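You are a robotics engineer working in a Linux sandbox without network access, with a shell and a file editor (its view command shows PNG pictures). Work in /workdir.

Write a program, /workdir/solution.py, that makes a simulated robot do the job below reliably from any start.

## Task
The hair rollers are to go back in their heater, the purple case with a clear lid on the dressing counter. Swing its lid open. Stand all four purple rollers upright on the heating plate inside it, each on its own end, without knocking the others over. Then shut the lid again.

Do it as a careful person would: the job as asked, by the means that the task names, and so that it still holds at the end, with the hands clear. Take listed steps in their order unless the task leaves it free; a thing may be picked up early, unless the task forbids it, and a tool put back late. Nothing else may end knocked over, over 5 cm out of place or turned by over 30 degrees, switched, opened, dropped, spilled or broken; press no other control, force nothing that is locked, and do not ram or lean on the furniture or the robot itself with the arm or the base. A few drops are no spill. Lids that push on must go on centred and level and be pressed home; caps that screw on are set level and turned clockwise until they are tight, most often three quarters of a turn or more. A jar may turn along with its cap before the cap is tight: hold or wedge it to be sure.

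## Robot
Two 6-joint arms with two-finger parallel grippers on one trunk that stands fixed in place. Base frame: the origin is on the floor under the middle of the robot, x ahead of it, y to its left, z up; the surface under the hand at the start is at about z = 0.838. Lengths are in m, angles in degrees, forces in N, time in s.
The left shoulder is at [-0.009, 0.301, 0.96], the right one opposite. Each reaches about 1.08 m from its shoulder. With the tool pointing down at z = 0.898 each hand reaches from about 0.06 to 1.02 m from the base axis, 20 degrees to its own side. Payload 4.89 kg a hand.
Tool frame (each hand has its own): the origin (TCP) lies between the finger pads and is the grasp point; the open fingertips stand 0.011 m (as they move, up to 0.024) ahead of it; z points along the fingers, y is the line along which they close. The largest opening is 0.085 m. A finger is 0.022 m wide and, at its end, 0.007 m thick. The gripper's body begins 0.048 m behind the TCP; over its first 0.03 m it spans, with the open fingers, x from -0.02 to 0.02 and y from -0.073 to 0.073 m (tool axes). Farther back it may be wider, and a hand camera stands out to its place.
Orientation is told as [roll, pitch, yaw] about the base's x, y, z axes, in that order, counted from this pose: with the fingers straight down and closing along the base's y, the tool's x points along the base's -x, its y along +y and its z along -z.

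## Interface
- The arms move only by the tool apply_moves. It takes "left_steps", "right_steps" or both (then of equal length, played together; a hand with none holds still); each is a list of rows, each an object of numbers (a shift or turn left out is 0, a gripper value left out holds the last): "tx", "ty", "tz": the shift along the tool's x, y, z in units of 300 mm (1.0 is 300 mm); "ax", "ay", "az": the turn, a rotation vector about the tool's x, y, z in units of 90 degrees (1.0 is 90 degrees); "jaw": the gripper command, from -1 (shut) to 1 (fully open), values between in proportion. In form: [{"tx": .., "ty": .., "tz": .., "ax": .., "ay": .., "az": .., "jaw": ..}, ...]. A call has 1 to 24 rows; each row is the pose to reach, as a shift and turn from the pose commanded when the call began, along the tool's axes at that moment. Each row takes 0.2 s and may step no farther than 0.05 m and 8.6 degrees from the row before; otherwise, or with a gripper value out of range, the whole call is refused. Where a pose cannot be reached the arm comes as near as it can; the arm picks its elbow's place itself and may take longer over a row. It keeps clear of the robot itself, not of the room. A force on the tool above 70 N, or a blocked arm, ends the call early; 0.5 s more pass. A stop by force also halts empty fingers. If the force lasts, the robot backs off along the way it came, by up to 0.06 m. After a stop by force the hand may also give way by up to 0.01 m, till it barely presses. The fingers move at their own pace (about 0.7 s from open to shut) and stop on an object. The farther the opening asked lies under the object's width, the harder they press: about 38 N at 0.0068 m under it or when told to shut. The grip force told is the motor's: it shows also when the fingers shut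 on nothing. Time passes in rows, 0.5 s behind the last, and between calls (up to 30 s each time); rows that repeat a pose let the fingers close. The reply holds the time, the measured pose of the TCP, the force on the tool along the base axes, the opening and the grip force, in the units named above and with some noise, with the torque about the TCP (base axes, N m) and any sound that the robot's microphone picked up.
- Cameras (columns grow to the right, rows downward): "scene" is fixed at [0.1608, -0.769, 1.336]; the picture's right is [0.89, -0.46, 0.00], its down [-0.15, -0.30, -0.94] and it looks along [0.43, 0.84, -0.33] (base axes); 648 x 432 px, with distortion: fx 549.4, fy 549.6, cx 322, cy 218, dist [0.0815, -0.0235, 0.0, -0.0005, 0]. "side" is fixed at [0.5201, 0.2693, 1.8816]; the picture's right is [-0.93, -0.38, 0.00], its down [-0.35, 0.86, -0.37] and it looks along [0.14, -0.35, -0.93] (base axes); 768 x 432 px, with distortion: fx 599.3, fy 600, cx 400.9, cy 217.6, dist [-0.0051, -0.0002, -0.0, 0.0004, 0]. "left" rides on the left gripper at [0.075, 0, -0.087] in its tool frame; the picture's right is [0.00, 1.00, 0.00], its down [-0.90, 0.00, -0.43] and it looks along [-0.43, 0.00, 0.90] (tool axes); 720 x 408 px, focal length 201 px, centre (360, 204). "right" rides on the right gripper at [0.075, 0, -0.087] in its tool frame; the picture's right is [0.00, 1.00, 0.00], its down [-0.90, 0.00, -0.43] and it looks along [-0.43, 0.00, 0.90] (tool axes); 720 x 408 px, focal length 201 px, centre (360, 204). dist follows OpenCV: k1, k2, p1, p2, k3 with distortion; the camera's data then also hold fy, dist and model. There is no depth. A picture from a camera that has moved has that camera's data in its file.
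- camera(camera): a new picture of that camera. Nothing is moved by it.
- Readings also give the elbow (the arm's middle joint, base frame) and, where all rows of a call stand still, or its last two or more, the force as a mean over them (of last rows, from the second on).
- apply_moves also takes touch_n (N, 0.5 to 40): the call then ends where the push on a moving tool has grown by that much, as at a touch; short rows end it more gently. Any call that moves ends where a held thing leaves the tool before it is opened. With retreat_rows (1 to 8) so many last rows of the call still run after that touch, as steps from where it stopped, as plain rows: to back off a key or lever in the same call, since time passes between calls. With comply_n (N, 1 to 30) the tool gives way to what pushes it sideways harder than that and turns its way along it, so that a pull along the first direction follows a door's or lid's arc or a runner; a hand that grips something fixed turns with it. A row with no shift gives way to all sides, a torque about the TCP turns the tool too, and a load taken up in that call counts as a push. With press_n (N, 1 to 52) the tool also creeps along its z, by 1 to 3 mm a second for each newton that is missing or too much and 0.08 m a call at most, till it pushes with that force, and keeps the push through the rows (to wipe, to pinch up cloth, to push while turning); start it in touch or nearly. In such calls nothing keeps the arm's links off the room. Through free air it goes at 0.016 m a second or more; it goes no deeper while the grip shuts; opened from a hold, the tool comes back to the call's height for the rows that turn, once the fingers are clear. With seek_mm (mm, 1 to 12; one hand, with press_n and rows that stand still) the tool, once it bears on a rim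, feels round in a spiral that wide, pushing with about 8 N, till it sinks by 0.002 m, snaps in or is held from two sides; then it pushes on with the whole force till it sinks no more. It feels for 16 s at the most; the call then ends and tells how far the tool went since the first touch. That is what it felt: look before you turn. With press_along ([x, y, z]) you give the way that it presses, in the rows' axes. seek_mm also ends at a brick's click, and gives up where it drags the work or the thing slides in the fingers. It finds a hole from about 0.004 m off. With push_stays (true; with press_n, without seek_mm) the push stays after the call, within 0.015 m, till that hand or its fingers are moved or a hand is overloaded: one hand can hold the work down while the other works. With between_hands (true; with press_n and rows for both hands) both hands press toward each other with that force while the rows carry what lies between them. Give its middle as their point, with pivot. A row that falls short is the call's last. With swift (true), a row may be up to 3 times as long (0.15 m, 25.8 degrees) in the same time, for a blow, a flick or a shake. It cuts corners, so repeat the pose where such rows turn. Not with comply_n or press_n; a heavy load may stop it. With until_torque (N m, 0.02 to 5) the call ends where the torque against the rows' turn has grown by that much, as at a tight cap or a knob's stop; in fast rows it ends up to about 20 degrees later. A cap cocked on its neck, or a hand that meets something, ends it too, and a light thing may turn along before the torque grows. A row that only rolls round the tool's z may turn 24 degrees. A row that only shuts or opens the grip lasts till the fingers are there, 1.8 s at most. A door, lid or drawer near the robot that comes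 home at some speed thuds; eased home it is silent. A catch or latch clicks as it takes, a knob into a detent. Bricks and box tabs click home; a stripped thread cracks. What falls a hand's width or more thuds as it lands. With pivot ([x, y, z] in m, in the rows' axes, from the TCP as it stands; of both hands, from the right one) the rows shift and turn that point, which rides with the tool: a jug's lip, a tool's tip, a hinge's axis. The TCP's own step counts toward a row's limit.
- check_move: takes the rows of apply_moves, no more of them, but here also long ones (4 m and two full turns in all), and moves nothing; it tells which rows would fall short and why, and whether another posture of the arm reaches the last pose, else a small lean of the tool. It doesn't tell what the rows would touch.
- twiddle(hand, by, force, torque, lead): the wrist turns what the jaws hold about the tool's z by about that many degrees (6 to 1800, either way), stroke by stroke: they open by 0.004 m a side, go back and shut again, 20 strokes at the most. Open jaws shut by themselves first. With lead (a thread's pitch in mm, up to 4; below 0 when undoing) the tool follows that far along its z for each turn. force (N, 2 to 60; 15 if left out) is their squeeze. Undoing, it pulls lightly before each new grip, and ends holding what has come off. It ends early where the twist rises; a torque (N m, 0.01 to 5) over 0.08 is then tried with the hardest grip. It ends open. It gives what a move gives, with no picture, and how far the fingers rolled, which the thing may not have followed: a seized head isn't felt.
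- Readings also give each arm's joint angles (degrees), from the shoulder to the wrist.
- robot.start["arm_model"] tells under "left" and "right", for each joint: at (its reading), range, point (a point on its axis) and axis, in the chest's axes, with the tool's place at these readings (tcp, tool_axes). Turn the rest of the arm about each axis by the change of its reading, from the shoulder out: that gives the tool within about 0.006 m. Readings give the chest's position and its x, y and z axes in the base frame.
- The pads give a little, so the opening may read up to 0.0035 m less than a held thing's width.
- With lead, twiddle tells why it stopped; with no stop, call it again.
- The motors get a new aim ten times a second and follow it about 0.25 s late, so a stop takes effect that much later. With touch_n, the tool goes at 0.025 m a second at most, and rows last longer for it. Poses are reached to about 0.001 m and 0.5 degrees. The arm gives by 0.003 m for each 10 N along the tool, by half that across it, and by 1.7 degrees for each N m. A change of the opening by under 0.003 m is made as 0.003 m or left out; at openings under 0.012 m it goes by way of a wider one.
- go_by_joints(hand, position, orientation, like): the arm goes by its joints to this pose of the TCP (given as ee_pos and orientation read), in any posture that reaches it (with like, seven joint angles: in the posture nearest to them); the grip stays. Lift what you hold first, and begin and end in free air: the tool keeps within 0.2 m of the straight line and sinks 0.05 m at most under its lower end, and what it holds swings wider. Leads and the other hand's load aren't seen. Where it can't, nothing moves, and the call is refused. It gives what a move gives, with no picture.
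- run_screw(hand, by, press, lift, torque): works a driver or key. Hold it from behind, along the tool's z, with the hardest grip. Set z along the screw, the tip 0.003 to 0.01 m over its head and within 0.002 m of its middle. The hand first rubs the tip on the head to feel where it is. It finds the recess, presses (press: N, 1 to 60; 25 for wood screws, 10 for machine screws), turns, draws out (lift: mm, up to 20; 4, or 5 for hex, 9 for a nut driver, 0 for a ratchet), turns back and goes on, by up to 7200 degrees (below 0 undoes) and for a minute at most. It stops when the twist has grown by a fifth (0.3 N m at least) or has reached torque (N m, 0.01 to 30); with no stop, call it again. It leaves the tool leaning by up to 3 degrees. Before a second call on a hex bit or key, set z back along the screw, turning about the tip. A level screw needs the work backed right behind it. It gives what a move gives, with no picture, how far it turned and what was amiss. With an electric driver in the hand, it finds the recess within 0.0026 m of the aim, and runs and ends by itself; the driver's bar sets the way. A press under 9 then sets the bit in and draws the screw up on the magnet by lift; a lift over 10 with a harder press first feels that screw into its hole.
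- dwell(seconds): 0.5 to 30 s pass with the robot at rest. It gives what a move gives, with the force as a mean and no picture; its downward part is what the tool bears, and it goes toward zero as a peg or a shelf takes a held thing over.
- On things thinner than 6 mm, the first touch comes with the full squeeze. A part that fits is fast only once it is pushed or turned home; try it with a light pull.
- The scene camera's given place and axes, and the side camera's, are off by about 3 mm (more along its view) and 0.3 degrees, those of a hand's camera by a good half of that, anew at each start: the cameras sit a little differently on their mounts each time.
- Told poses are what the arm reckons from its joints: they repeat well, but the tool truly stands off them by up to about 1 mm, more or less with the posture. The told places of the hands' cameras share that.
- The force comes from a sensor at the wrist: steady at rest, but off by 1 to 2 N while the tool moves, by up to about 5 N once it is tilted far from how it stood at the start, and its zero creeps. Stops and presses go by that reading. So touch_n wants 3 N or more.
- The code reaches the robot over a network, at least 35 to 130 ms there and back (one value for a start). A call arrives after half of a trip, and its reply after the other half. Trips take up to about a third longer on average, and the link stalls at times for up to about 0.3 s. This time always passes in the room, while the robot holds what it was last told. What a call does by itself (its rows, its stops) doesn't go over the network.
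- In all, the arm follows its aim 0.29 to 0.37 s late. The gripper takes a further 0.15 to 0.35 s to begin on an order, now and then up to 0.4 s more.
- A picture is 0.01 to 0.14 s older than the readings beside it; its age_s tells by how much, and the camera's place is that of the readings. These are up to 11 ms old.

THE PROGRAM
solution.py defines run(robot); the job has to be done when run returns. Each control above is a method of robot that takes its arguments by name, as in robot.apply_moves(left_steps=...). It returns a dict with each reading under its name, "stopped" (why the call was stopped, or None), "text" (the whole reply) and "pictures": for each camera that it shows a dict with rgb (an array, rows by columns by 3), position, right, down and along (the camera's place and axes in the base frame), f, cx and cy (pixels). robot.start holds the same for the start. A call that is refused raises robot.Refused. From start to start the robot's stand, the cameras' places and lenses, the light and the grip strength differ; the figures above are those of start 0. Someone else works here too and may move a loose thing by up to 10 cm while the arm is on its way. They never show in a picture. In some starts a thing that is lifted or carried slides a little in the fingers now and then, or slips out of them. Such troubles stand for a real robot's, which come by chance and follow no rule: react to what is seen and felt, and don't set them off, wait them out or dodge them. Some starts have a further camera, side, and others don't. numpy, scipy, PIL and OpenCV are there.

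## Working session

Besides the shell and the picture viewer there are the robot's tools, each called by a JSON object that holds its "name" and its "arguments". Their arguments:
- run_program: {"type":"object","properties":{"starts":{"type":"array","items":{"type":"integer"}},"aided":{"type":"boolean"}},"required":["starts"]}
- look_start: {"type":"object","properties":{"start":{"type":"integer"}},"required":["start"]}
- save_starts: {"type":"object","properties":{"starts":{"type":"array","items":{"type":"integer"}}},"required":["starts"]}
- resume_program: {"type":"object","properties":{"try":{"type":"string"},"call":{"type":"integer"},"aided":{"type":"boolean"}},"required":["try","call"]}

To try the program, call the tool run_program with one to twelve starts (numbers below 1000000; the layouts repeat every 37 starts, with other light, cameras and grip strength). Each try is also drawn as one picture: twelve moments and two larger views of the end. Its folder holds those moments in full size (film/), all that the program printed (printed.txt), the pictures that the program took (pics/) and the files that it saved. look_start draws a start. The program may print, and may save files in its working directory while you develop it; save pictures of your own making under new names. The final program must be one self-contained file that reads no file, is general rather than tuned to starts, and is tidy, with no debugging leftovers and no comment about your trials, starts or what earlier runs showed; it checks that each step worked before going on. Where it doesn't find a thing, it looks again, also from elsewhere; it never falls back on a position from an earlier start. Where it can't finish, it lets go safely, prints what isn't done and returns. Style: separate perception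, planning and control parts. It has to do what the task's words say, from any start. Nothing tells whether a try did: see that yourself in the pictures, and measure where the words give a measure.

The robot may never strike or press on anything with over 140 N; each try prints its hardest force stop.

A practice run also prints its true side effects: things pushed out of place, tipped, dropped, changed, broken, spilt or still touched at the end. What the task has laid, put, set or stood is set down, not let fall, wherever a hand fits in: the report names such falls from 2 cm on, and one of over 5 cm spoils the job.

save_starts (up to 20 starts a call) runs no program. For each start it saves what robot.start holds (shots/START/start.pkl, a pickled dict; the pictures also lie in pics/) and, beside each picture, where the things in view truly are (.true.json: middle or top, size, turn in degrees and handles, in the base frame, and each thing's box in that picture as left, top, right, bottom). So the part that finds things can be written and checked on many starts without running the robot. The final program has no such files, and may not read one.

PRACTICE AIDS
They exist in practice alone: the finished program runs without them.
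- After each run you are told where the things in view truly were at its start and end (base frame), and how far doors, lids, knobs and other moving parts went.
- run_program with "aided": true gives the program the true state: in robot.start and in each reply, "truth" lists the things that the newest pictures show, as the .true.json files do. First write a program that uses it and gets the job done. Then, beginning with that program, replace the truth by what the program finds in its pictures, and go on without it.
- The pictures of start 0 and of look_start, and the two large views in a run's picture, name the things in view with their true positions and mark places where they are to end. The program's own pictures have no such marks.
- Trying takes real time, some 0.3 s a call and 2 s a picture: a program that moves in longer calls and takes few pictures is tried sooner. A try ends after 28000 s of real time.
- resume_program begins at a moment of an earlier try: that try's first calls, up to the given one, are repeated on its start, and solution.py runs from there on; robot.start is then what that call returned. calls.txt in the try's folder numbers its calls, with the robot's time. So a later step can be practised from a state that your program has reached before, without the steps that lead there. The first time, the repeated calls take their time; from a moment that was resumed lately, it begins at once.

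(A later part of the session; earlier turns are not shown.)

```bash
cd /workdir && sed -n 830,1200p solution.py
```

```text
        steps = [[*here.to_local(pose.position) / 0.3, *here.turn_to(pose) / 90] for pose in poses]
        return [dict(zip(("tx", "ty", "tz", "ax", "ay", "az"), map(float, step))) for step in steps]

    def can_reach(self, pose):
        rows = self.rows_to([pose.at_least(CARRY_HEIGHT), pose])
        return "fall short" not in self.robot.check_move(**{self.name + "_steps": rows})["text"]

    def send(self, rows, opening=None, **options):
        """Plays the rows and tells whether a touch ended them; any other stop is trouble."""
        if opening is not None:
            rows = [{**rows[0], "jaw": float(2 * opening / FULL_OPENING - 1)}, *rows[1:]]
        try:
            self.readings.update(self.robot.apply_moves(**{self.name + "_steps": rows}, **options))
        except self.robot.Refused as refusal:
            raise Trouble(f"a move was refused ({refusal})") from refusal
        stopped = self.readings["stopped"]
        if stopped and self.TOUCH_STOP not in stopped:
            raise Trouble(stopped)
        return bool(stopped)

    def follow(self, poses, opening=None, **options):
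        """Goes through the poses and tells whether a touch ended the move."""
        for first in range(0, len(poses), self.MOST_ROWS):
            if self.send(self.rows_to(poses[first:first + self.MOST_ROWS]), opening, **options):
                return True
        if gap(self.pose.position, poses[-1].position) > 0.008 or np.linalg.norm(self.pose.turn_to(poses[-1])) > 5:
            raise Trouble(f"the {self.name} hand fell short of its goal")
        return False

    def move(self, *goals, opening=None, step=0.035):
        """Straight from goal to goal, through free air."""
        legs = [line(start, goal, step) for start, goal in zip((self.pose, *goals), goals)]
        self.follow(list(itertools.chain(*legs)), opening)

    def rise(self):
        raised = self.pose.at_least(CARRY_HEIGHT)
        if gap(self.pose.position, raised.position) > 0.003:
            self.move(raised, step=0.02)

    def travel(self, goal, opening=None):
        """Up, across and down, so as to pass over what stands on the counter."""
        self.rise()
        self.move(goal.at_least(CARRY_HEIGHT), goal, opening=opening)

    def feel_toward(self, goal, force=4.0):
        """Goes slowly toward the goal and tells whether something stopped it. A touch has to repeat to count."""
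        last_touch = np.full(3, np.inf)
        for _ in range(self.MOST_TOUCHES):
            touched = self.follow(line(self.pose, goal, 0.005), touch_n=force)
            if not touched or gap(self.pose.position, goal.position) < 0.001:
                return False
            if gap(self.pose.position, last_touch) < 0.002:
                break
            last_touch = self.pose.position
        return True

    def press_down(self, force, stroke=(0.0, 0.0, 0.0)):
        poses = [self.pose.shifted(shift) for shift in np.linspace(np.zeros(3), stroke, 10)]
        self.send(self.rows_to(poses), press_n=force, press_along=(-UP @ self.pose.axes).tolist())

    def set_opening(self, opening):
        self.send([{}], opening)

    def grip(self, width, opening):
        """Shuts the fingers and tells whether they hold something that wide; if not, they go back to that opening."""
        self.set_opening(0)
        if self.holds(width):
            return True
        self.set_opening(opening)
        return False


# ======================================================================================================================
# The job: each round looks at the case, and does the next thing that is still undone
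# ======================================================================================================================

class Job:
    MOST_ROUNDS = 45
    MOST_TROUBLES_IN_A_ROW = 7

    def __init__(self, robot):
        readings = dict(robot.start)
        self.start = robot.start
        self.hands = {name: Hand(robot, name, readings) for name in ("left", "right")}
        self.hand = None
        self.case = None
        self.lid_known = False
        self.inside, self.outside = [], []
        self.load = None
        self.free_spots = []  # places on the counter from which standing rollers were lifted
        self.failures = []  # poses that the hand could not get to or grip at
        self.troubles = 0

    @property
    def standing(self):
        return sum(roller.upright for roller in self.inside)

    @property
    def lid_open(self):
        return self.lid_known and self.case.lid > OPEN_ANGLE - 10

    @property
    def lid_shut(self):
        return self.lid_known and self.case.lid < 1

    def undone(self):
        missing = []
        if self.standing < ROLLER_COUNT:
            missing.append(f"{ROLLER_COUNT - self.standing} of the rollers not seen standing on the plate")
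        if not self.lid_shut:
            missing.append("lid not seen shut")
        return missing

    def run(self):
        for _ in range(self.MOST_ROUNDS):
            self.troubles = 0 if self.attempt(self.play_round) else self.troubles + 1
            if not self.undone() or self.troubles == self.MOST_TROUBLES_IN_A_ROW:
                break
        self.withdraw()
        print("Not done: " + "; ".join(self.undone()) if self.undone() else "The rollers stand in the shut case.")

    def attempt(self, step):
        """Tells whether the step went through."""
        try:
            step()
        except Trouble as trouble:
            print("Trouble:", trouble)
            if self.load and not self.hand.holds(self.load.width):
                self.load = None
            return False
        return True

    def play_round(self):
        self.survey_case()
        if self.load:
            self.put_down()
        elif self.standing >= ROLLER_COUNT:
            if not self.lid_shut:
                self.shut_lid()
        elif not self.lid_open:
            self.swing_lid(OPEN_ANGLE)
        else:
            self.move_a_roller()

    def withdraw(self):
        """Sets whatever is still held down on the counter, and takes the hand out of the way."""
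        for _ in range(3):
            if self.load:
                self.load = self.load._replace(for_case=False)
                self.attempt(self.put_down)
        self.attempt(self.park)

    def park(self):
        if self.hand:
            self.hand.travel(parking_pose(self.hand.name))

    # Looking

    def choose_hand(self, y):
        """Keeps to one hand, unless the work lies clearly on the other's side; the idle hand is parked."""
        near, far = (self.hands[name] for name in (("left", "right") if y > 0 else ("right", "left")))
        if self.hand is None or (self.hand is far and abs(y) > 0.03 and not self.load):
            far.travel(parking_pose(far.name), READY_OPENING)
            self.hand = near

    def look(self):
        view = self.hand.look()
        if self.load:
            self.check_load(view)
            view.clear = view.usable(rollers=[self.load.roller.riding_on(view.tool)])
        return view

    def look_from(self, poses):
        self.choose_hand(np.mean([pose.position[1] for pose in poses]))
        views = []
        for pose in poses:
            self.hand.travel(pose, None if self.load else READY_OPENING)
            views.append(self.look())
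        return views

    def search_case(self):
        """Where the case roughly is, anywhere in front of the robot."""
        ahead = Case(0.75, 0.0, 0.0, self.case.lid if self.case else 0.0)
        first_sight = [] if self.hand else [[hand.view_in(self.start) for hand in self.hands.values()]]
        for views in itertools.chain(first_sight, (self.look_from([pose]) for pose in room_lookouts())):
            case = find_case(views, ahead, 0.4)
            if case:
                return case
        raise Trouble("the case is not to be seen")

    def track_case(self, case):
        """Takes the case's new place, with its contents, and tells how far it has moved."""
        moved = gap(case.frame.position, self.case.frame.position)
        self.inside = [roller.relative_to(self.case.frame).riding_on(case.frame) for roller in self.inside]
        self.case = case
        return moved

    def survey_case(self):
        """Finds the case, the state of its lid and the rollers in it afresh."""
        self.case = self.case or self.search_case()
        self.choose_hand(self.case.y)
        for _ in range(3):
            views = self.look_from(case_viewpoints(self.case, self.troubles))
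            case = find_case(views, self.case, 0.13)
            if self.track_case(case or self.search_case()) < 0.02 and case:
                break
        else:
            raise Trouble("the case is not seen well")
        if not self.lid_known:
            self.measure_lid(views)
        if self.lid_open:
            rollers = find_rollers(views, self.case, self.case.frame.position, (0.09, 0.13))
            self.inside = [roller for roller in rollers if self.case.holds(roller)]
        else:
            self.inside = [roller for roller in self.inside
                           if find_again(views, self.case, roller, without(self.inside, roller), least_quality=0.25)]

    def measure_lid(self, views_from_above):
        angle = find_lid(views_from_above, self.case, 0, 45, self.inside)
        if angle is None:
            angle = find_lid(self.look_from(lid_viewpoints(self.case)), self.case, 35, 110, self.inside)
        if angle is None:
            raise Trouble("the lid's tab is not to be seen")
        self.case, self.lid_known = self.case._replace(lid=angle), True

    def check_lid(self):
        """Makes sure, from in front of the tab, that the case and its lid are as they are thought to be."""
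        views = [self.look()]
        case = find_case(views, self.case, 0.13, self.inside)
        if case is None or gap(case.frame.position, self.case.frame.position) > 0.012:
            raise Trouble("the case is not where it was")
        if find_lid(views, case, case.lid - 10, case.lid + 10) is None:
            raise Trouble("the lid is not at the angle that it should have")

    def check_load(self, view):
        """Notices where the roller has slid or turned in the fingers; a turned one is stood down and taken anew."""
        if not self.hand.holds(self.load.width):
            raise Trouble("the roller slipped out of the fingers")
        held = self.load.roller
        seen = find_held_roller(view, self.case, held, self.inside + self.outside)
        if abs(seen.axis @ held.axis) < np.cos(np.radians(15)):
            self.load = Load(seen, self.load.width, for_case=False)
        else:
            self.load = self.load._replace(roller=Roller(seen.centre, held.axis))

    def rollers_around(self, middle, height, half_sizes):
        views = self.look_from(counter_viewpoints(self.case, middle, height))
        rollers = find_rollers(views, self.case, middle, half_sizes, self.inside)
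        return [roller for roller in rollers if not self.case.holds(roller)]

    def search_counter(self, thorough):
        """Looks over the counter, part by part, till it sees rollers; a fallen one is looked at more closely."""
        for middle in counter_areas(self.case)[:None if thorough else 1]:
            self.outside = self.rollers_around(middle, 0.27, (0.19, 0.3))
            if self.outside:
                break
        if thorough and self.outside and not any(roller.upright for roller in self.outside):
            nearest = min(self.outside, key=lambda roller: gap(roller.centre, self.case.frame.position))
            self.outside = self.rollers_around(nearest.centre, 0.22, (0.15, 0.2)) or self.outside

    # The lid

    def swing_lid(self, angle):
        hand, grip = self.hand, tab_grip(self.case)
        self.lid_known = False
        hand.move(grip.shifted(away_from_tab(self.case)), opening=READY_OPENING)
        self.check_lid()
        try:
            if hand.feel_toward(grip) or not hand.grip(Case.TAB_WIDTH, READY_OPENING):
                raise Trouble("the lid's tab was missed")
            hand.follow(lid_swing(self.case, angle))
            if not hand.holds(Case.TAB_WIDTH):
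                raise Trouble("the lid's tab slipped out of the fingers")
            self.case = self.case._replace(lid=angle)
        finally:
            hand.set_opening(READY_OPENING)
            hand.move(hand.pose.shifted(away_from_tab(self.case)), step=0.02)
        self.check_lid()
        self.lid_known = True

    def shut_lid(self):
        """Swings the lid down and presses it home; the next survey shows whether it is shut."""
        if self.case.lid > 8:
            self.swing_lid(0.5)
        self.lid_known = False
        above = beside_case(self.case, (-0.03, 0, 0.2), CARRY_PITCH)
        self.hand.travel(above, opening=0)
        if not self.hand.feel_toward(above.shifted(-0.06 * UP)):
            raise Trouble("the lid is not under the fingers")
        self.hand.press_down(8)
        self.hand.move(above)

    # The rollers

    def move_a_roller(self):
        self.search_counter(thorough=self.standing == len(self.inside))
        pick = next_pick(self.case, self.inside, self.outside, self.free_spots, self.failures, self.hand.can_reach)
        if pick:
            self.pick_up(*pick)
            self.put_down()
        else:
            self.drag_inward()

    def drag_inward(self):
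        """Makes room for the fingers beside a roller that has fallen over close to a wall of the case."""
        hand, plan = self.hand, dragging_stroke(self.case, self.inside)
        if plan is None:
            raise Trouble("no roller is to be seen that the fingers can get at")
        cradle, stroke = plan
        hand.travel(cradle.at_least(CARRY_HEIGHT), CRADLE_OPENING)
        if not hand.feel_toward(cradle.shifted(-0.008 * UP)) or gap(hand.pose.position, cradle.position) > 0.008:
            raise Trouble("the fingertips did not land on the roller")
        hand.press_down(2, stroke)
        hand.rise()

    def pick_up(self, roller, grasp):
        hand, others = self.hand, without(self.inside + self.outside, roller)
        foot = self.case.floor_under(roller.centre)
        self.failures.append(grasp.pose)
        hand.travel(grasp.pose.at_least(foot[2] - COUNTER_Z + 0.112), grasp.opening)
        seen = find_again([self.look()], self.case, roller, others)
        if seen is None:
            raise Trouble("the roller is not where it was")
        if hand.feel_toward(grasp.pose.shifted(seen.centre - roller.centre)):
            raise Trouble("something is in the way of the fingers")
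        if find_again([self.look()], self.case, seen, others, least_quality=0.5) is None:
            raise Trouble("the roller is not between the fingers")
        if not hand.grip(grasp.width, grasp.opening):
            raise Trouble("the roller was missed")
        self.failures.pop()
        from_counter = roller.upright and not self.case.holds(roller)
        self.load = Load(as_gripped(seen, hand.pose, grasp.width), grasp.width, for_case=from_counter)
        self.inside, self.outside = without(self.inside, roller), without(self.outside, roller)
        if from_counter:
            self.free_spots.append(foot)
        hand.rise()
        self.look()

    def put_down(self):
        """A roller that stood on the counter goes on the plate; any other is laid or stood on the counter first."""
        if self.load.for_case:
            views = self.look_from([beside_case(self.case, (-0.1, 0, 0.19), CARRY_PITCH)])
            case = find_case(views, self.case, 0.13, self.inside)
            if case is None or self.track_case(case) > 0.01:
                raise Trouble("the case is not where it was")
        rollers = self.inside + self.outside
        if self.load.for_case:
            pose = pose_on_plate(self.case, self.load, rollers, self.failures)
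        else:
            pose = pose_on_counter(self.case, self.load, rollers, self.free_spots, self.failures)
        if pose is None:
            raise Trouble("there is no room to set the roller down")
        self.set_down(pose)

    def set_down(self, pose):
        """Lets go only once the roller is felt to rest at about the right height."""
        hand = self.hand
        hand.travel(pose.at_least(CARRY_HEIGHT))
        landed = hand.feel_toward(pose.shifted(-0.012 * UP), force=3.5)
        if not hand.holds(self.load.width):
            raise Trouble("the roller slipped out of the fingers")
        if not landed or hand.pose.position[2] > pose.position[2] + 0.022:
            self.failures.append(pose)
            raise Trouble("the roller did not come to rest where it should")
        hand.set_opening(self.load.width + FINGER_ROOM)
        self.load = None
        hand.rise()


def run(robot):
    Job(robot).run()
```

{"name": "run_program", "arguments": {"starts": [2217,5590,31876,64420,118903,207731,349208,455617,523094,689341,777015,864529], "aided": false}}

```text
start 2217: the program ran to its end; ended at 201 s after 130 calls; force stops 0; side effects: none; picture: runs/022_start2217/film.png
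truly, at the start (base frame, m): heated roller set lid middle [0.799, -0.02, 0.952], turned to -0.0 degrees (shut 0.0, open 105.0); heated roller middle [0.465, 0.131, 0.87], turned -90.0 degrees; roller set's heating plate top [0.8, -0.02, 0.873], turned -90.0 degrees; heated roller middle [0.465, 0.031, 0.87], turned -90.0 degrees; heated roller middle [0.465, -0.069, 0.87], turned -90.0 degrees; heated roller middle [0.405, -0.149, 0.87], turned -90.0 degrees; steamer nozzle middle [0.696, -0.3, 1.003], turned to -0.0 degrees (shut 0.0, open 30.0); silver bangle middle [0.58, -0.12, 0.842], turned -90.0 degrees; UV steriliser start button middle [0.544, 0.2, 0.868], slid to -0.0 (shut 0.0, open 0.002); facial steamer power button middle [0.72, -0.3, 0.928], slid to -0.0 (shut 0.0, open 0.002)
truly, at the end (base frame, m): heated roller set lid middle [0.801, -0.021, 0.952], turned to -0.0 degrees (shut 0.0, open 105.0); heated roller middle [0.776, -0.042, 0.905], turned -89.0 degrees; roller set's heating plate top [0.802, -0.021, 0.873], turned -91.0 degrees; heated roller middle [0.825, 0.0, 0.905], turned -90.0 degrees; heated roller middle [0.824, -0.084, 0.905], turned -89.0 degrees; heated roller middle [0.778, 0.042, 0.905], turned -90.0 degrees; wax pot's bail middle [0.575, -0.53, 0.899], turned to -0.0 degrees (shut 0.0, open 180.0); steamer nozzle middle [0.696, -0.3, 1.003], turned to -0.0 degrees (shut 0.0, open 30.0); wax pot middle [0.61, -0.53, 0.871], turned -90.0 degrees; UV steriliser lid middle [0.599, 0.27, 0.905], turned to -0.0 degrees (shut 0.0, open 105.0); spectacles middle [0.63, -0.4, 0.848], turned -90.0 degrees
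truly, parts that move: heated roller set lid turns from 0 (shut) to 105 (open) degrees: -0 at the start, -0 to 99.7 on the way, -0 at the end; steamer nozzle turns from 0 (shut) to 30 (open) degrees: -0 at the start, -0 to -0 on the way, -0 at the end; UV steriliser start button slides from 0 (shut) to 2 (open) mm: -0 at the start, -0 to -0 on the way, -0 at the end; facial steamer power button slides from 0 (shut) to 2 (open) mm: -0 at the start, -0 to -0 on the way, -0 at the end; UV steriliser lid turns from 0 (shut) to 105 (open) degrees: -0 at the start, -0 to -0 on the way, -0 at the end; heated roller set switch turns from 0 (shut) to 14 (open) degrees: -0 at the start, -0 to -0 on the way, -0 at the end; ultrasonic cleaner lid turns from 0 (shut) to 105 (open) degrees: -0 at the start, -0 to -0 on the way, -0 at the end; ultrasonic cleaner start button slides from 0 (shut) to 2 (open) mm: -0 at the start, -0 to -0 on the way, -0 at the end
The rollers stand in the shut case.

start 5590: the program ran to its end; ended at 201 s after 130 calls; force stops 0; side effects: none; picture: runs/022_start5590/film.png
truly, at the start (base frame, m): heated roller set lid middle [0.799, -0.02, 0.952], turned to -0.0 degrees (shut 0.0, open 105.0); heated roller middle [0.465, 0.131, 0.87], turned -90.0 degrees; roller set's heating plate top [0.8, -0.02, 0.873], turned -90.0 degrees; heated roller middle [0.465, 0.031, 0.87], turned -90.0 degrees; heated roller middle [0.465, -0.069, 0.87], turned -90.0 degrees; heated roller middle [0.405, -0.149, 0.87], turned -90.0 degrees; steamer nozzle middle [0.696, -0.3, 1.003], turned to -0.0 degrees (shut 0.0, open 30.0); facial steamer power button middle [0.72, -0.3, 0.928], slid to -0.0 (shut 0.0, open 0.002); dental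 retainer middle [0.641, -0.186, 0.844], turned -70.0 degrees; silver bangle middle [0.58, -0.12, 0.842], turned -90.0 degrees; spectacles middle [0.63, -0.4, 0.848], turned -90.0 degrees; wax pot's bail middle [0.575, -0.53, 0.899], turned to -0.0 degrees (shut 0.0, open 180.0); styling mousse can middle [0.914, -0.232, 1.337], turned -79.0 degrees; facial steamer middle [0.795, -0.3, 0.933], turned -90.0 degrees; heated roller set switch middle [0.726, -0.095, 0.873], turned to -0.0 degrees (shut 0.0, open 14.0); shampoo bottle middle [0.919, -0.15, 1.333], turned -101.0 degrees
truly, at the end (base frame, m): heated roller set lid middle [0.802, -0.021, 0.952], turned to -0.0 degrees (shut 0.0, open 105.0); heated roller middle [0.778, -0.042, 0.905], turned -89.0 degrees; roller set's heating plate top [0.803, -0.021, 0.873], turned -90.0 degrees; heated roller middle [0.826, 0.0, 0.905], turned -89.0 degrees; heated roller middle [0.825, -0.083, 0.905], turned -91.0 degrees; heated roller middle [0.779, 0.043, 0.905], turned -90.0 degrees; wax pot's bail middle [0.575, -0.53, 0.899], turned to -0.0 degrees (shut 0.0, open 180.0); steamer nozzle middle [0.696, -0.3, 1.003], turned to -0.0 degrees (shut 0.0, open 30.0); wax pot middle [0.61, -0.53, 0.871], turned -90.0 degrees; UV steriliser lid middle [0.599, 0.27, 0.905], turned to -0.0 degrees (shut 0.0, open 105.0); spectacles middle [0.63, -0.4, 0.848], turned -90.0 degrees
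truly, parts that move: heated roller set lid turns from 0 (shut) to 105 (open) degrees: -0 at the start, -0 to 100.3 on the way, -0 at the end; steamer nozzle turns from 0 (shut) to 30 (open) degrees: -0 at the start, -0 to -0 on the way, -0 at the end; facial steamer power button slides from 0 (shut) to 2 (open) mm: -0 at the start, -0 to -0 on the way, -0 at the end; wax pot's bail turns from 0 (shut) to 180 (open) degrees: -0 at the start, -0 to -0 on the way, -0 at the end; heated roller set switch turns from 0 (shut) to 14 (open) degrees: -0 at the start, -0 to -0 on the way, -0 at the end; UV steriliser lid turns from 0 (shut) to 105 (open) degrees: -0 at the start, -0 to -0 on the way, -0 at the end; ultrasonic cleaner lid turns from 0 (shut) to 105 (open) degrees: -0 at the start, -0 to -0 on the way, -0 at the end; ultrasonic cleaner start button slides from 0 (shut) to 2 (open) mm: -0 at the start, -0 to -0 on the way, -0 at the end
The rollers stand in the shut case.

start 31876: the program ran to its end; ended at 195 s after 130 calls; force stops 0; side effects: none; picture: runs/022_start31876/film.png
truly, at the start (base frame, m): heated roller set lid middle [0.799, -0.02, 0.952], turned to -0.0 degrees (shut 0.0, open 105.0); heated roller middle [0.465, 0.131, 0.87], turned -90.0 degrees; roller set's heating plate top [0.8, -0.02, 0.873], turned -90.0 degrees; heated roller middle [0.465, 0.031, 0.87], turned -90.0 degrees; heated roller middle [0.465, -0.069, 0.87], turned -90.0 degrees; heated roller middle [0.405, -0.149, 0.87], turned -90.0 degrees; steamer nozzle middle [0.696, -0.3, 1.003], turned to -0.0 degrees (shut 0.0, open 30.0); silver bangle middle [0.58, -0.12, 0.842], turned -90.0 degrees; facial steamer power button middle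 [0.72, -0.3, 0.928], slid to -0.0 (shut 0.0, open 0.002); dental retainer middle [0.641, -0.186, 0.844], turned -70.0 degrees
truly, at the end (base frame, m): heated roller set lid middle [0.801, -0.02, 0.952], turned to -0.0 degrees (shut 0.0, open 105.0); heated roller middle [0.777, -0.041, 0.905], turned -89.0 degrees; roller set's heating plate top [0.802, -0.02, 0.873], turned -91.0 degrees; heated roller middle [0.824, -0.084, 0.905], turned -90.0 degrees; heated roller middle [0.826, 0.0, 0.905], turned -88.0 degrees; heated roller middle [0.778, 0.042, 0.905], turned -89.0 degrees; wax pot's bail middle [0.575, -0.53, 0.899], turned to -0.0 degrees (shut 0.0, open 180.0); steamer nozzle middle [0.696, -0.3, 1.003], turned to -0.0 degrees (shut 0.0, open 30.0); wax pot middle [0.61, -0.53, 0.871], turned -90.0 degrees; UV steriliser lid middle [0.599, 0.27, 0.905], turned to -0.0 degrees (shut 0.0, open 105.0); spectacles middle [0.63, -0.4, 0.848], turned -90.0 degrees
truly, parts that move: heated roller set lid turns from 0 (shut) to 105 (open) degrees: -0 at the start, -0 to 100.1 on the way, -0 at the end; steamer nozzle turns from 0 (shut) to 30 (open) degrees: -0 at the start, -0 to -0 on the way, -0 at the end; facial steamer power button slides from 0 (shut) to 2 (open) mm: -0 at the start, -0 to -0 on the way, -0 at the end; UV steriliser lid turns from 0 (shut) to 105 (open) degrees: -0 at the start, -0 to -0 on the way, -0 at the end; heated roller set switch turns from 0 (shut) to 14 (open) degrees: -0 at the start, -0 to -0 on the way, -0 at the end; ultrasonic cleaner lid turns from 0 (shut) to 105 (open) degrees: -0 at the start, -0 to -0 on the way, -0 at the end; ultrasonic cleaner start button slides from 0 (shut) to 2 (open) mm: -0 at the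 start, -0 to -0 on the way, -0 at the end; UV steriliser start button slides from 0 (shut) to 2 (open) mm: -0 at the start, -0 to -0 on the way, -0 at the end
The rollers stand in the shut case.

start 64420: the program ran to its end; ended at 199 s after 130 calls; force stops 0; side effects: none; picture: runs/022_start64420/film.png
truly, at the start (base frame, m): heated roller set lid middle [0.799, -0.02, 0.952], turned to -0.0 degrees (shut 0.0, open 105.0); heated roller middle [0.465, 0.131, 0.87], turned -90.0 degrees; heated roller middle [0.465, 0.031, 0.87], turned -90.0 degrees; heated roller middle [0.465, -0.069, 0.87], turned -90.0 degrees; heated roller middle [0.405, -0.149, 0.87], turned -90.0 degrees; UV steriliser lid middle [0.599, 0.27, 0.905], turned to -0.0 degrees (shut 0.0, open 105.0); UV steriliser start button middle [0.543, 0.2, 0.868], slid to -0.0 (shut 0.0, open 0.002); steamer nozzle middle [0.696, -0.3, 1.003], turned to -0.0 degrees (shut 0.0, open 30.0); UV steriliser middle [0.6, 0.27, 0.868], turned -90.0 degrees; ultrasonic cleaner lid middle [0.789, 0.29, 0.96], turned to -0.0 degrees (shut 0.0, open 105.0); ultrasonic cleaner start button middle [0.714, 0.265, 0.881], slid to -0.0 (shut 0.0, open 0.002); silver bangle middle [0.58, -0.12, 0.842], turned -90.0 degrees; make-up brush middle [0.624, 0.115, 0.849], turned -90.0 degrees; dental retainer middle [0.641, -0.186, 0.844], turned -70.0 degrees; facial steamer power button middle [0.721, -0.3, 0.928], slid to -0.0 (shut 0.0, open 0.002); shower gel bottle middle [0.92, 0.186, 1.341], turned -95.0 degrees
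truly, at the end (base frame, m): heated roller set lid middle [0.801, -0.021, 0.952], turned to -0.0 degrees (shut 0.0, open 105.0); heated roller middle [0.778, -0.043, 0.905], turned -88.0 degrees; roller set's heating plate top [0.802, -0.021, 0.873], turned -90.0 degrees; heated roller middle [0.825, 0.0, 0.905], turned -89.0 degrees; heated roller middle [0.826, -0.084, 0.905], turned -89.0 degrees; heated roller middle [0.778, 0.042, 0.905], turned -89.0 degrees; wax pot's bail middle [0.575, -0.53, 0.899], turned to -0.0 degrees (shut 0.0, open 180.0); steamer nozzle middle [0.696, -0.3, 1.003], turned to -0.0 degrees (shut 0.0, open 30.0); wax pot middle [0.61, -0.53, 0.871], turned -90.0 degrees; UV steriliser lid middle [0.599, 0.27, 0.905], turned to -0.0 degrees (shut 0.0, open 105.0); spectacles middle [0.63, -0.4, 0.848], turned -90.0 degrees
truly, parts that move: heated roller set lid turns from 0 (shut) to 105 (open) degrees: -0 at the start, -0 to 99.7 on the way, -0 at the end; UV steriliser lid turns from 0 (shut) to 105 (open) degrees: -0 at the start, -0 to -0 on the way, -0 at the end; UV steriliser start button slides from 0 (shut) to 2 (open) mm: -0 at the start, -0 to -0 on the way, -0 at the end; steamer nozzle turns from 0 (shut) to 30 (open) degrees: -0 at the start, -0 to -0 on the way, -0 at the end; ultrasonic cleaner lid turns from 0 (shut) to 105 (open) degrees: -0 at the start, -0 to -0 on the way, -0 at the end; ultrasonic cleaner start button slides from 0 (shut) to 2 (open) mm: -0 at the start, -0 to -0 on the way, -0 at the end; facial steamer power button slides from 0 (shut) to 2 (open) mm: -0 at the start, -0 to -0 on the way, -0 at the end; heated roller set switch turns from 0 (shut) to 14 (open) degrees: -0 at the start, -0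 to -0 on the way, -0 at the end
The rollers stand in the shut case.

start 118903: the program ran to its end; ended at 200 s after 130 calls; force stops 0; side effects: none; picture: runs/022_start118903/film.png
truly, at the start (base frame, m): heated roller set lid middle [0.849, -0.02, 0.952], turned to -0.0 degrees (shut 0.0, open 105.0); heated roller middle [0.515, 0.131, 0.87], turned -90.0 degrees; roller set's heating plate top [0.85, -0.02, 0.873], turned -90.0 degrees; heated roller middle [0.515, 0.031, 0.87], turned -90.0 degrees; heated roller middle [0.515, -0.069, 0.87], turned -90.0 degrees; heated roller middle [0.455, -0.149, 0.87], turned -90.0 degrees; steamer nozzle middle [0.746, -0.3, 1.003], turned to -0.0 degrees (shut 0.0, open 30.0); silver bangle middle [0.63, -0.12, 0.842], turned -90.0 degrees
truly, at the end (base frame, m): heated roller set lid middle [0.847, -0.019, 0.952], turned to -0.0 degrees (shut 0.0, open 105.0); heated roller middle [0.824, -0.039, 0.905], turned -90.0 degrees; roller set's heating plate top [0.848, -0.019, 0.873], turned -90.0 degrees; heated roller middle [0.871, -0.081, 0.905], turned -90.0 degrees; heated roller middle [0.872, 0.003, 0.905], turned -90.0 degrees; heated roller middle [0.824, 0.045, 0.905], turned -90.0 degrees; wax pot's bail middle [0.625, -0.53, 0.899], turned to -0.0 degrees (shut 0.0, open 180.0); steamer nozzle middle [0.746, -0.3, 1.003], turned to -0.0 degrees (shut 0.0, open 30.0); wax pot middle [0.66, -0.53, 0.871], turned -90.0 degrees; UV steriliser lid middle [0.649, 0.27, 0.905], turned to -0.0 degrees (shut 0.0, open 105.0)
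truly, parts that move: heated roller set lid turns from 0 (shut) to 105 (open) degrees: -0 at the start, -0 to 99.3 on the way, -0 at the end; steamer nozzle turns from 0 (shut) to 30 (open) degrees: -0 at the start, -0 to -0 on the way, -0 at the end; UV steriliser lid turns from 0 (shut) to 105 (open) degrees: -0 at the start, -0 to -0 on the way, -0 at the end; heated roller set switch turns from 0 (shut) to 14 (open) degrees: -0 at the start, -0 to -0 on the way, -0 at the end; ultrasonic cleaner lid turns from 0 (shut) to 105 (open) degrees: -0 at the start, -0 to -0 on the way, -0 at the end; ultrasonic cleaner start button slides from 0 (shut) to 2 (open) mm: -0 at the start, -0 to -0 on the way, -0 at the end; facial steamer power button slides from 0 (shut) to 2 (open) mm: -0 at the start, -0 to -0 on the way, -0 at the end; UV steriliser start button slides from 0 (shut) to 2 (open) mm: -0 at the start, -0 to -0 on the way, -0 at the end
The rollers stand in the shut case.

start 207731: the program ran to its end; ended at 203 s after 130 calls; force stops 0; side effects: none; picture: runs/022_start207731/film.png
truly, at the start (base frame, m): heated roller set lid middle [0.849, 0.03, 0.952], turned to -0.0 degrees (shut 0.0, open 105.0); heated roller middle [0.515, 0.181, 0.87], turned -90.0 degrees; roller set's heating plate top [0.85, 0.03, 0.873], turned -90.0 degrees; heated roller middle [0.515, 0.081, 0.87], turned -90.0 degrees; heated roller middle [0.515, -0.019, 0.87], turned -90.0 degrees; heated roller middle [0.455, -0.099, 0.87], turned -90.0 degrees; UV steriliser start button middle [0.594, 0.25, 0.868], slid to -0.0 (shut 0.0, open 0.002); UV steriliser lid middle [0.649, 0.32, 0.905], turned to -0.0 degrees (shut 0.0, open 105.0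)
truly, at the end (base frame, m): heated roller set lid middle [0.849, 0.03, 0.952], turned to -0.0 degrees (shut 0.0, open 105.0); heated roller middle [0.826, 0.008, 0.905], turned -89.0 degrees; roller set's heating plate top [0.85, 0.03, 0.873], turned -90.0 degrees; heated roller middle [0.874, 0.052, 0.905], turned -89.0 degrees; heated roller middle [0.874, -0.031, 0.905], turned -89.0 degrees; heated roller middle [0.825, 0.093, 0.905], turned -90.0 degrees; wax pot's bail middle [0.625, -0.48, 0.899], turned to -0.0 degrees (shut 0.0, open 180.0); UV steriliser lid middle [0.649, 0.32, 0.905], turned to -0.0 degrees (shut 0.0, open 105.0); wax pot middle [0.66, -0.48, 0.871], turned -90.0 degrees
truly, parts that move: heated roller set lid turns from 0 (shut) to 105 (open) degrees: -0 at the start, -0 to 100.2 on the way, -0 at the end; UV steriliser start button slides from 0 (shut) to 2 (open) mm: -0 at the start, -0 to -0 on the way, -0 at the end; UV steriliser lid turns from 0 (shut) to 105 (open) degrees: -0 at the start, -0 to -0 on the way, -0 at the end; wax pot's bail turns from 0 (shut) to 180 (open) degrees: -0 at the start, -0 to -0 on the way, -0 at the end; heated roller set switch turns from 0 (shut) to 14 (open) degrees: -0 at the start, -0 to -0 on the way, -0 at the end; ultrasonic cleaner lid turns from 0 (shut) to 105 (open) degrees: -0 at the start, -0 to -0 on the way, -0 at the end; ultrasonic cleaner start button slides from 0 (shut) to 2 (open) mm: -0 at the start, -0 to -0 on the way, -0 at the end; steamer nozzle turns from 0 (shut) to 30 (open) degrees: -0 at the start, -0 to -0 on the way, -0 at the end
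The rollers stand in the shut case.

start 349208: the program ran to its end; ended at 189 s after 130 calls; force stops 0; side effects: none; picture: runs/022_start349208/film.png
truly, at the start (base frame, m): heated roller set lid middle [0.849, -0.02, 0.952], turned to -0.0 degrees (shut 0.0, open 105.0); heated roller middle [0.515, 0.131, 0.87], turned -90.0 degrees; roller set's heating plate top [0.85, -0.02, 0.873], turned -90.0 degrees; heated roller middle [0.515, 0.031, 0.87], turned -90.0 degrees; heated roller middle [0.515, -0.069, 0.87], turned -90.0 degrees; heated roller middle [0.455, -0.149, 0.87], turned -90.0 degrees; steamer nozzle middle [0.746, -0.3, 1.003], turned to -0.0 degrees (shut 0.0, open 30.0); facial steamer power button middle [0.77, -0.3, 0.928], slid to -0.0 (shut 0.0, open 0.002); silver bangle middle [0.63, -0.12, 0.842], turned -90.0 degrees; dental retainer middle [0.691, -0.186, 0.844], turned -70.0 degrees; UV steriliser start button middle [0.594, 0.2, 0.868], slid to -0.0 (shut 0.0, open 0.002); UV steriliser lid middle [0.649, 0.27, 0.905], turned to -0.0 degrees (shut 0.0, open 105.0); spectacles middle [0.68, -0.4, 0.848], turned -90.0 degrees; wax pot's bail middle [0.625, -0.53, 0.899], turned to -0.0 degrees (shut 0.0, open 180.0)
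truly, at the end (base frame, m): heated roller set lid middle [0.849, -0.021, 0.952], turned to -0.0 degrees (shut 0.0, open 105.0); heated roller middle [0.825, -0.042, 0.905], turned -90.0 degrees; roller set's heating plate top [0.85, -0.021, 0.873], turned -90.0 degrees; heated roller middle [0.874, 0.002, 0.905], turned -89.0 degrees; heated roller middle [0.872, -0.084, 0.905], turned -89.0 degrees; heated roller middle [0.826, 0.042, 0.905], turned -90.0 degrees; wax pot's bail middle [0.625, -0.53, 0.899], turned to -0.0 degrees (shut 0.0, open 180.0); steamer nozzle middle [0.746, -0.3, 1.003], turned to -0.0 degrees (shut 0.0, open 30.0); wax pot middle [0.66, -0.53, 0.871], turned -90.0 degrees; UV steriliser lid middle [0.649, 0.27, 0.905], turned to -0.0 degrees (shut 0.0, open 105.0)
truly, parts that move: heated roller set lid turns from 0 (shut) to 105 (open) degrees: -0 at the start, -0 to 99.9 on the way, -0 at the end; steamer nozzle turns from 0 (shut) to 30 (open) degrees: -0 at the start, -0 to -0 on the way, -0 at the end; facial steamer power button slides from 0 (shut) to 2 (open) mm: -0 at the start, -0 to -0 on the way, -0 at the end; UV steriliser start button slides from 0 (shut) to 2 (open) mm: -0 at the start, -0 to -0 on the way, -0 at the end; UV steriliser lid turns from 0 (shut) to 105 (open) degrees: -0 at the start, -0 to -0 on the way, -0 at the end; wax pot's bail turns from 0 (shut) to 180 (open) degrees: -0 at the start, -0 to -0 on the way, -0 at the end; heated roller set switch turns from 0 (shut) to 14 (open) degrees: -0 at the start, -0 to -0 on the way, -0 at the end; ultrasonic cleaner lid turns from 0 (shut) to 105 (open) degrees: -0 at the start, -0 to -0 on the way, -0 at the end
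The rollers stand in the shut case.

start 455617: the program ran to its end; ended at 193 s after 130 calls; force stops 0; side effects: none; picture: runs/022_start455617/film.png
truly, at the start (base frame, m): heated roller set lid middle [0.799, -0.02, 0.952], turned to -0.0 degrees (shut 0.0, open 105.0); heated roller middle [0.465, 0.131, 0.87], turned -90.0 degrees; roller set's heating plate top [0.8, -0.02, 0.873], turned -90.0 degrees; heated roller middle [0.465, 0.031, 0.87], turned -90.0 degrees; heated roller middle [0.465, -0.069, 0.87], turned -90.0 degrees; heated roller middle [0.405, -0.149, 0.87], turned -90.0 degrees; steamer nozzle middle [0.696, -0.3, 1.003], turned to -0.0 degrees (shut 0.0, open 30.0); silver bangle middle [0.58, -0.12, 0.842], turned -90.0 degrees; dental retainer middle [0.641, -0.186, 0.844], turned -70.0 degrees; facial steamer power button middle [0.721, -0.3, 0.928], slid to -0.0 (shut 0.0, open 0.002); heated roller set switch middle [0.726, -0.095, 0.873], turned to -0.0 degrees (shut 0.0, open 14.0)
truly, at the end (base frame, m): heated roller set lid middle [0.8, -0.022, 0.952], turned to -0.0 degrees (shut 0.0, open 105.0); heated roller middle [0.777, -0.044, 0.905], turned -89.0 degrees; roller set's heating plate top [0.801, -0.022, 0.873], turned -90.0 degrees; heated roller middle [0.825, -0.001, 0.905], turned -90.0 degrees; heated roller middle [0.825, -0.086, 0.905], turned -77.0 degrees; heated roller middle [0.776, 0.04, 0.905], turned -89.0 degrees; wax pot's bail middle [0.575, -0.53, 0.899], turned to -0.0 degrees (shut 0.0, open 180.0); steamer nozzle middle [0.696, -0.3, 1.003], turned to -0.0 degrees (shut 0.0, open 30.0); wax pot middle [0.61, -0.53, 0.871], turned -90.0 degrees; UV steriliser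 lid middle [0.599, 0.27, 0.905], turned to -0.0 degrees (shut 0.0, open 105.0); spectacles middle [0.63, -0.4, 0.848], turned -90.0 degrees
truly, parts that move: heated roller set lid turns from 0 (shut) to 105 (open) degrees: -0 at the start, -0 to 100.6 on the way, -0 at the end; steamer nozzle turns from 0 (shut) to 30 (open) degrees: -0 at the start, -0 to -0 on the way, -0 at the end; facial steamer power button slides from 0 (shut) to 2 (open) mm: -0 at the start, -0 to -0 on the way, -0 at the end; heated roller set switch turns from 0 (shut) to 14 (open) degrees: -0 at the start, -0 to -0 on the way, -0 at the end; UV steriliser lid turns from 0 (shut) to 105 (open) degrees: -0 at the start, -0 to -0 on the way, -0 at the end; ultrasonic cleaner lid turns from 0 (shut) to 105 (open) degrees: -0 at the start, -0 to -0 on the way, -0 at the end; ultrasonic cleaner start button slides from 0 (shut) to 2 (open) mm: -0 at the start, -0 to -0 on the way, -0 at the end; UV steriliser start button slides from 0 (shut) to 2 (open) mm: -0 at the start, -0 to -0 on the way, -0 at the end
The rollers stand in the shut case.

start 523094: the program ran to its end; ended at 195 s after 130 calls; force stops 0; side effects: none; picture: runs/022_start523094/film.png
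truly, at the start (base frame, m): heated roller set lid middle [0.849, -0.02, 0.952], turned to -0.0 degrees (shut 0.0, open 105.0); heated roller middle [0.515, 0.131, 0.87], turned -90.0 degrees; roller set's heating plate top [0.85, -0.02, 0.873], turned -90.0 degrees; heated roller middle [0.515, 0.031, 0.87], turned -90.0 degrees; heated roller middle [0.515, -0.069, 0.87], turned -90.0 degrees; heated roller middle [0.455, -0.149, 0.87], turned -90.0 degrees; UV steriliser lid middle [0.649, 0.27, 0.905], turned to -0.0 degrees (shut 0.0, open 105.0); UV steriliser start button middle [0.593, 0.2, 0.868], slid to -0.0 (shut 0.0, open 0.002)
truly, at the end (base frame, m): heated roller set lid middle [0.849, -0.02, 0.952], turned to -0.0 degrees (shut 0.0, open 105.0); heated roller middle [0.825, -0.04, 0.905], turned -80.0 degrees; roller set's heating plate top [0.85, -0.02, 0.873], turned -91.0 degrees; heated roller middle [0.874, -0.082, 0.905], turned -90.0 degrees; heated roller middle [0.875, 0.002, 0.905], turned -90.0 degrees; heated roller middle [0.826, 0.044, 0.905], turned -82.0 degrees; wax pot's bail middle [0.625, -0.53, 0.899], turned to -0.0 degrees (shut 0.0, open 180.0); steamer nozzle middle [0.746, -0.3, 1.003], turned to -0.0 degrees (shut 0.0, open 30.0); wax pot middle [0.66, -0.53, 0.871], turned -90.0 degrees; UV steriliser lid middle [0.649, 0.27, 0.905], turned to -0.0 degrees (shut 0.0, open 105.0)
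truly, parts that move: heated roller set lid turns from 0 (shut) to 105 (open) degrees: -0 at the start, -0 to 100.2 on the way, -0 at the end; UV steriliser lid turns from 0 (shut) to 105 (open) degrees: -0 at the start, -0 to -0 on the way, -0 at the end; UV steriliser start button slides from 0 (shut) to 2 (open) mm: -0 at the start, -0 to -0 on the way, -0 at the end; heated roller set switch turns from 0 (shut) to 14 (open) degrees: -0 at the start, -0 to -0 on the way, -0 at the end; ultrasonic cleaner lid turns from 0 (shut) to 105 (open) degrees: -0 at the start, -0 to -0 on the way, -0 at the end; ultrasonic cleaner start button slides from 0 (shut) to 2 (open) mm: -0 at the start, -0 to -0 on the way, -0 at the end; steamer nozzle turns from 0 (shut) to 30 (open) degrees: -0 at the start, -0 to -0 on the way, -0 at the end; facial steamer power button slides from 0 (shut) to 2 (open) mm: -0 at the start, -0 to -0 on the way, -0 at the end
The rollers stand in the shut case.

start 689341: the program ran to its end; ended at 208 s after 130 calls; force stops 0; side effects: none; picture: runs/022_start689341/film.png
truly, at the start (base frame, m): heated roller set lid middle [0.849, -0.02, 0.952], turned to -0.0 degrees (shut 0.0, open 105.0); heated roller middle [0.515, 0.131, 0.87], turned -90.0 degrees; roller set's heating plate top [0.85, -0.02, 0.873], turned -90.0 degrees; heated roller middle [0.515, 0.031, 0.87], turned -90.0 degrees; heated roller middle [0.515, -0.069, 0.87], turned -90.0 degrees; heated roller middle [0.455, -0.149, 0.87], turned -90.0 degrees
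truly, at the end (base frame, m): heated roller set lid middle [0.856, -0.019, 0.952], turned to -0.0 degrees (shut 0.0, open 105.0); heated roller middle [0.833, -0.037, 0.905], turned -90.0 degrees; roller set's heating plate top [0.857, -0.019, 0.873], turned -90.0 degrees; heated roller middle [0.88, -0.08, 0.905], turned -90.0 degrees; heated roller middle [0.882, 0.003, 0.905], turned -89.0 degrees; heated roller middle [0.833, 0.046, 0.905], turned -90.0 degrees; wax pot's bail middle [0.625, -0.53, 0.899], turned to -0.0 degrees (shut 0.0, open 180.0); steamer nozzle middle [0.746, -0.3, 1.003], turned to -0.0 degrees (shut 0.0, open 30.0); wax pot middle [0.66, -0.53, 0.871], turned -90.0 degrees; UV steriliser lid middle [0.649, 0.27, 0.905], turned to -0.0 degrees (shut 0.0, open 105.0)
truly, parts that move: heated roller set lid turns from 0 (shut) to 105 (open) degrees: -0 at the start, -0 to 100.1 on the way, -0 at the end; UV steriliser lid turns from 0 (shut) to 105 (open) degrees: -0 at the start, -0 to -0 on the way, -0 at the end; heated roller set switch turns from 0 (shut) to 14 (open) degrees: -0 at the start, -0 to -0 on the way, -0 at the end; ultrasonic cleaner lid turns from 0 (shut) to 105 (open) degrees: -0 at the start, -0 to -0 on the way, -0 at the end; ultrasonic cleaner start button slides from 0 (shut) to 2 (open) mm: -0 at the start, -0 to -0 on the way, -0 at the end; steamer nozzle turns from 0 (shut) to 30 (open) degrees: -0 at the start, -0 to -0 on the way, -0 at the end; facial steamer power button slides from 0 (shut) to 2 (open) mm: -0 at the start, -0 to -0 on the way, -0 at the end; UV steriliser start button slides from 0 (shut) to 2 (open) mm: -0 at the start, -0 to -0 on the way, -0 at the end
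The rollers stand in the shut case.

start 777015: the program ran to its end; ended at 197 s after 130 calls; force stops 0; side effects: none; picture: runs/022_start777015/film.png
truly, at the start (base frame, m): heated roller set lid middle [0.799, -0.02, 0.952], turned to -0.0 degrees (shut 0.0, open 105.0); heated roller middle [0.465, 0.131, 0.87], turned -90.0 degrees; roller set's heating plate top [0.8, -0.02, 0.873], turned -90.0 degrees; heated roller middle [0.465, 0.031, 0.87], turned -90.0 degrees; heated roller middle [0.465, -0.069, 0.87], turned -90.0 degrees; heated roller middle [0.405, -0.149, 0.87], turned -90.0 degrees; steamer nozzle middle [0.696, -0.3, 1.003], turned to -0.0 degrees (shut 0.0, open 30.0); facial steamer power button middle [0.72, -0.3, 0.928], slid to -0.0 (shut 0.0, open 0.002); dental retainer middle [0.641, -0.186, 0.844], turned -70.0 degrees; silver bangle middle [0.58, -0.12, 0.842], turned -90.0 degrees; spectacles middle [0.63, -0.4, 0.848], turned -90.0 degrees; facial steamer middle [0.795, -0.3, 0.933], turned -90.0 degrees; wax pot's bail middle [0.575, -0.53, 0.899], turned to -0.0 degrees (shut 0.0, open 180.0); heated roller set switch middle [0.726, -0.095, 0.873], turned to -0.0 degrees (shut 0.0, open 14.0); UV steriliser start button middle [0.544, 0.2, 0.868], slid to -0.0 (shut 0.0, open 0.002); styling mousse can middle [0.914, -0.232, 1.337], turned -79.0 degrees
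truly, at the end (base frame, m): heated roller set lid middle [0.803, -0.019, 0.952], turned to -0.0 degrees (shut 0.0, open 105.0); heated roller middle [0.778, -0.04, 0.905], turned -95.0 degrees; roller set's heating plate top [0.804, -0.019, 0.873], turned -90.0 degrees; heated roller middle [0.827, 0.002, 0.905], turned -90.0 degrees; heated roller middle [0.826, -0.081, 0.905], turned -90.0 degrees; heated roller middle [0.779, 0.044, 0.905], turned -90.0 degrees; wax pot's bail middle [0.575, -0.53, 0.899], turned to -0.0 degrees (shut 0.0, open 180.0); steamer nozzle middle [0.696, -0.3, 1.003], turned to -0.0 degrees (shut 0.0, open 30.0); wax pot middle [0.61, -0.53, 0.871], turned -90.0 degrees; UV steriliser lid middle [0.599, 0.27, 0.905], turned to -0.0 degrees (shut 0.0, open 105.0); spectacles middle [0.63, -0.4, 0.848], turned -90.0 degrees
truly, parts that move: heated roller set lid turns from 0 (shut) to 105 (open) degrees: -0 at the start, -0 to 100.2 on the way, -0 at the end; steamer nozzle turns from 0 (shut) to 30 (open) degrees: -0 at the start, -0 to -0 on the way, -0 at the end; facial steamer power button slides from 0 (shut) to 2 (open) mm: -0 at the start, -0 to -0 on the way, -0 at the end; wax pot's bail turns from 0 (shut) to 180 (open) degrees: -0 at the start, -0 to -0 on the way, -0 at the end; heated roller set switch turns from 0 (shut) to 14 (open) degrees: -0 at the start, -0 to -0 on the way, -0 at the end; UV steriliser start button slides from 0 (shut) to 2 (open) mm: -0 at the start, -0 to -0 on the way, -0 at the end; UV steriliser lid turns from 0 (shut) to 105 (open) degrees: -0 at the start, -0 to -0 on the way, -0 at the end; ultrasonic cleaner lid turns from 0 (shut) to 105 (open) degrees: -0 at the start, -0 to -0 on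 the way, -0 at the end
The rollers stand in the shut case.

start 864529: the program ran to its end; ended at 201 s after 130 calls; force stops 0; side effects: none; picture: runs/022_start864529/film.png
truly, at the start (base frame, m): heated roller set lid middle [0.849, 0.03, 0.952], turned to -0.0 degrees (shut 0.0, open 105.0); heated roller middle [0.515, 0.181, 0.87], turned -90.0 degrees; roller set's heating plate top [0.85, 0.03, 0.873], turned -90.0 degrees; heated roller middle [0.515, 0.081, 0.87], turned -90.0 degrees; heated roller middle [0.515, -0.019, 0.87], turned -90.0 degrees; heated roller middle [0.455, -0.099, 0.87], turned -90.0 degrees
truly, at the end (base frame, m): heated roller set lid middle [0.852, 0.03, 0.952], turned to -0.0 degrees (shut 0.0, open 105.0); heated roller middle [0.828, 0.01, 0.905], turned -84.0 degrees; roller set's heating plate top [0.853, 0.03, 0.873], turned -90.0 degrees; heated roller middle [0.876, -0.033, 0.905], turned -89.0 degrees; heated roller middle [0.876, 0.051, 0.905], turned -90.0 degrees; heated roller middle [0.828, 0.093, 0.905], turned -83.0 degrees; wax pot's bail middle [0.625, -0.48, 0.899], turned to -0.0 degrees (shut 0.0, open 180.0); UV steriliser lid middle [0.649, 0.32, 0.905], turned to -0.0 degrees (shut 0.0, open 105.0); wax pot middle [0.66, -0.48, 0.871], turned -90.0 degrees
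truly, parts that move: heated roller set lid turns from 0 (shut) to 105 (open) degrees: -0 at the start, -0 to 100 on the way, -0 at the end; wax pot's bail turns from 0 (shut) to 180 (open) degrees: -0 at the start, -0 to -0 on the way, -0 at the end; heated roller set switch turns from 0 (shut) to 14 (open) degrees: -0 at the start, -0 to -0 on the way, -0 at the end; ultrasonic cleaner lid turns from 0 (shut) to 105 (open) degrees: -0 at the start, -0 to -0 on the way, -0 at the end; ultrasonic cleaner start button slides from 0 (shut) to 2 (open) mm: -0 at the start, -0 to -0 on the way, -0 at the end; UV steriliser lid turns from 0 (shut) to 105 (open) degrees: -0 at the start, -0 to -0 on the way, -0 at the end; steamer nozzle turns from 0 (shut) to 30 (open) degrees: -0 at the start, -0 to -0 on the way, -0 at the end; facial steamer power button slides from 0 (shut) to 2 (open) mm: -0 at the start, -0 to -0 on the way, -0 at the end
The rollers stand in the shut case.
```

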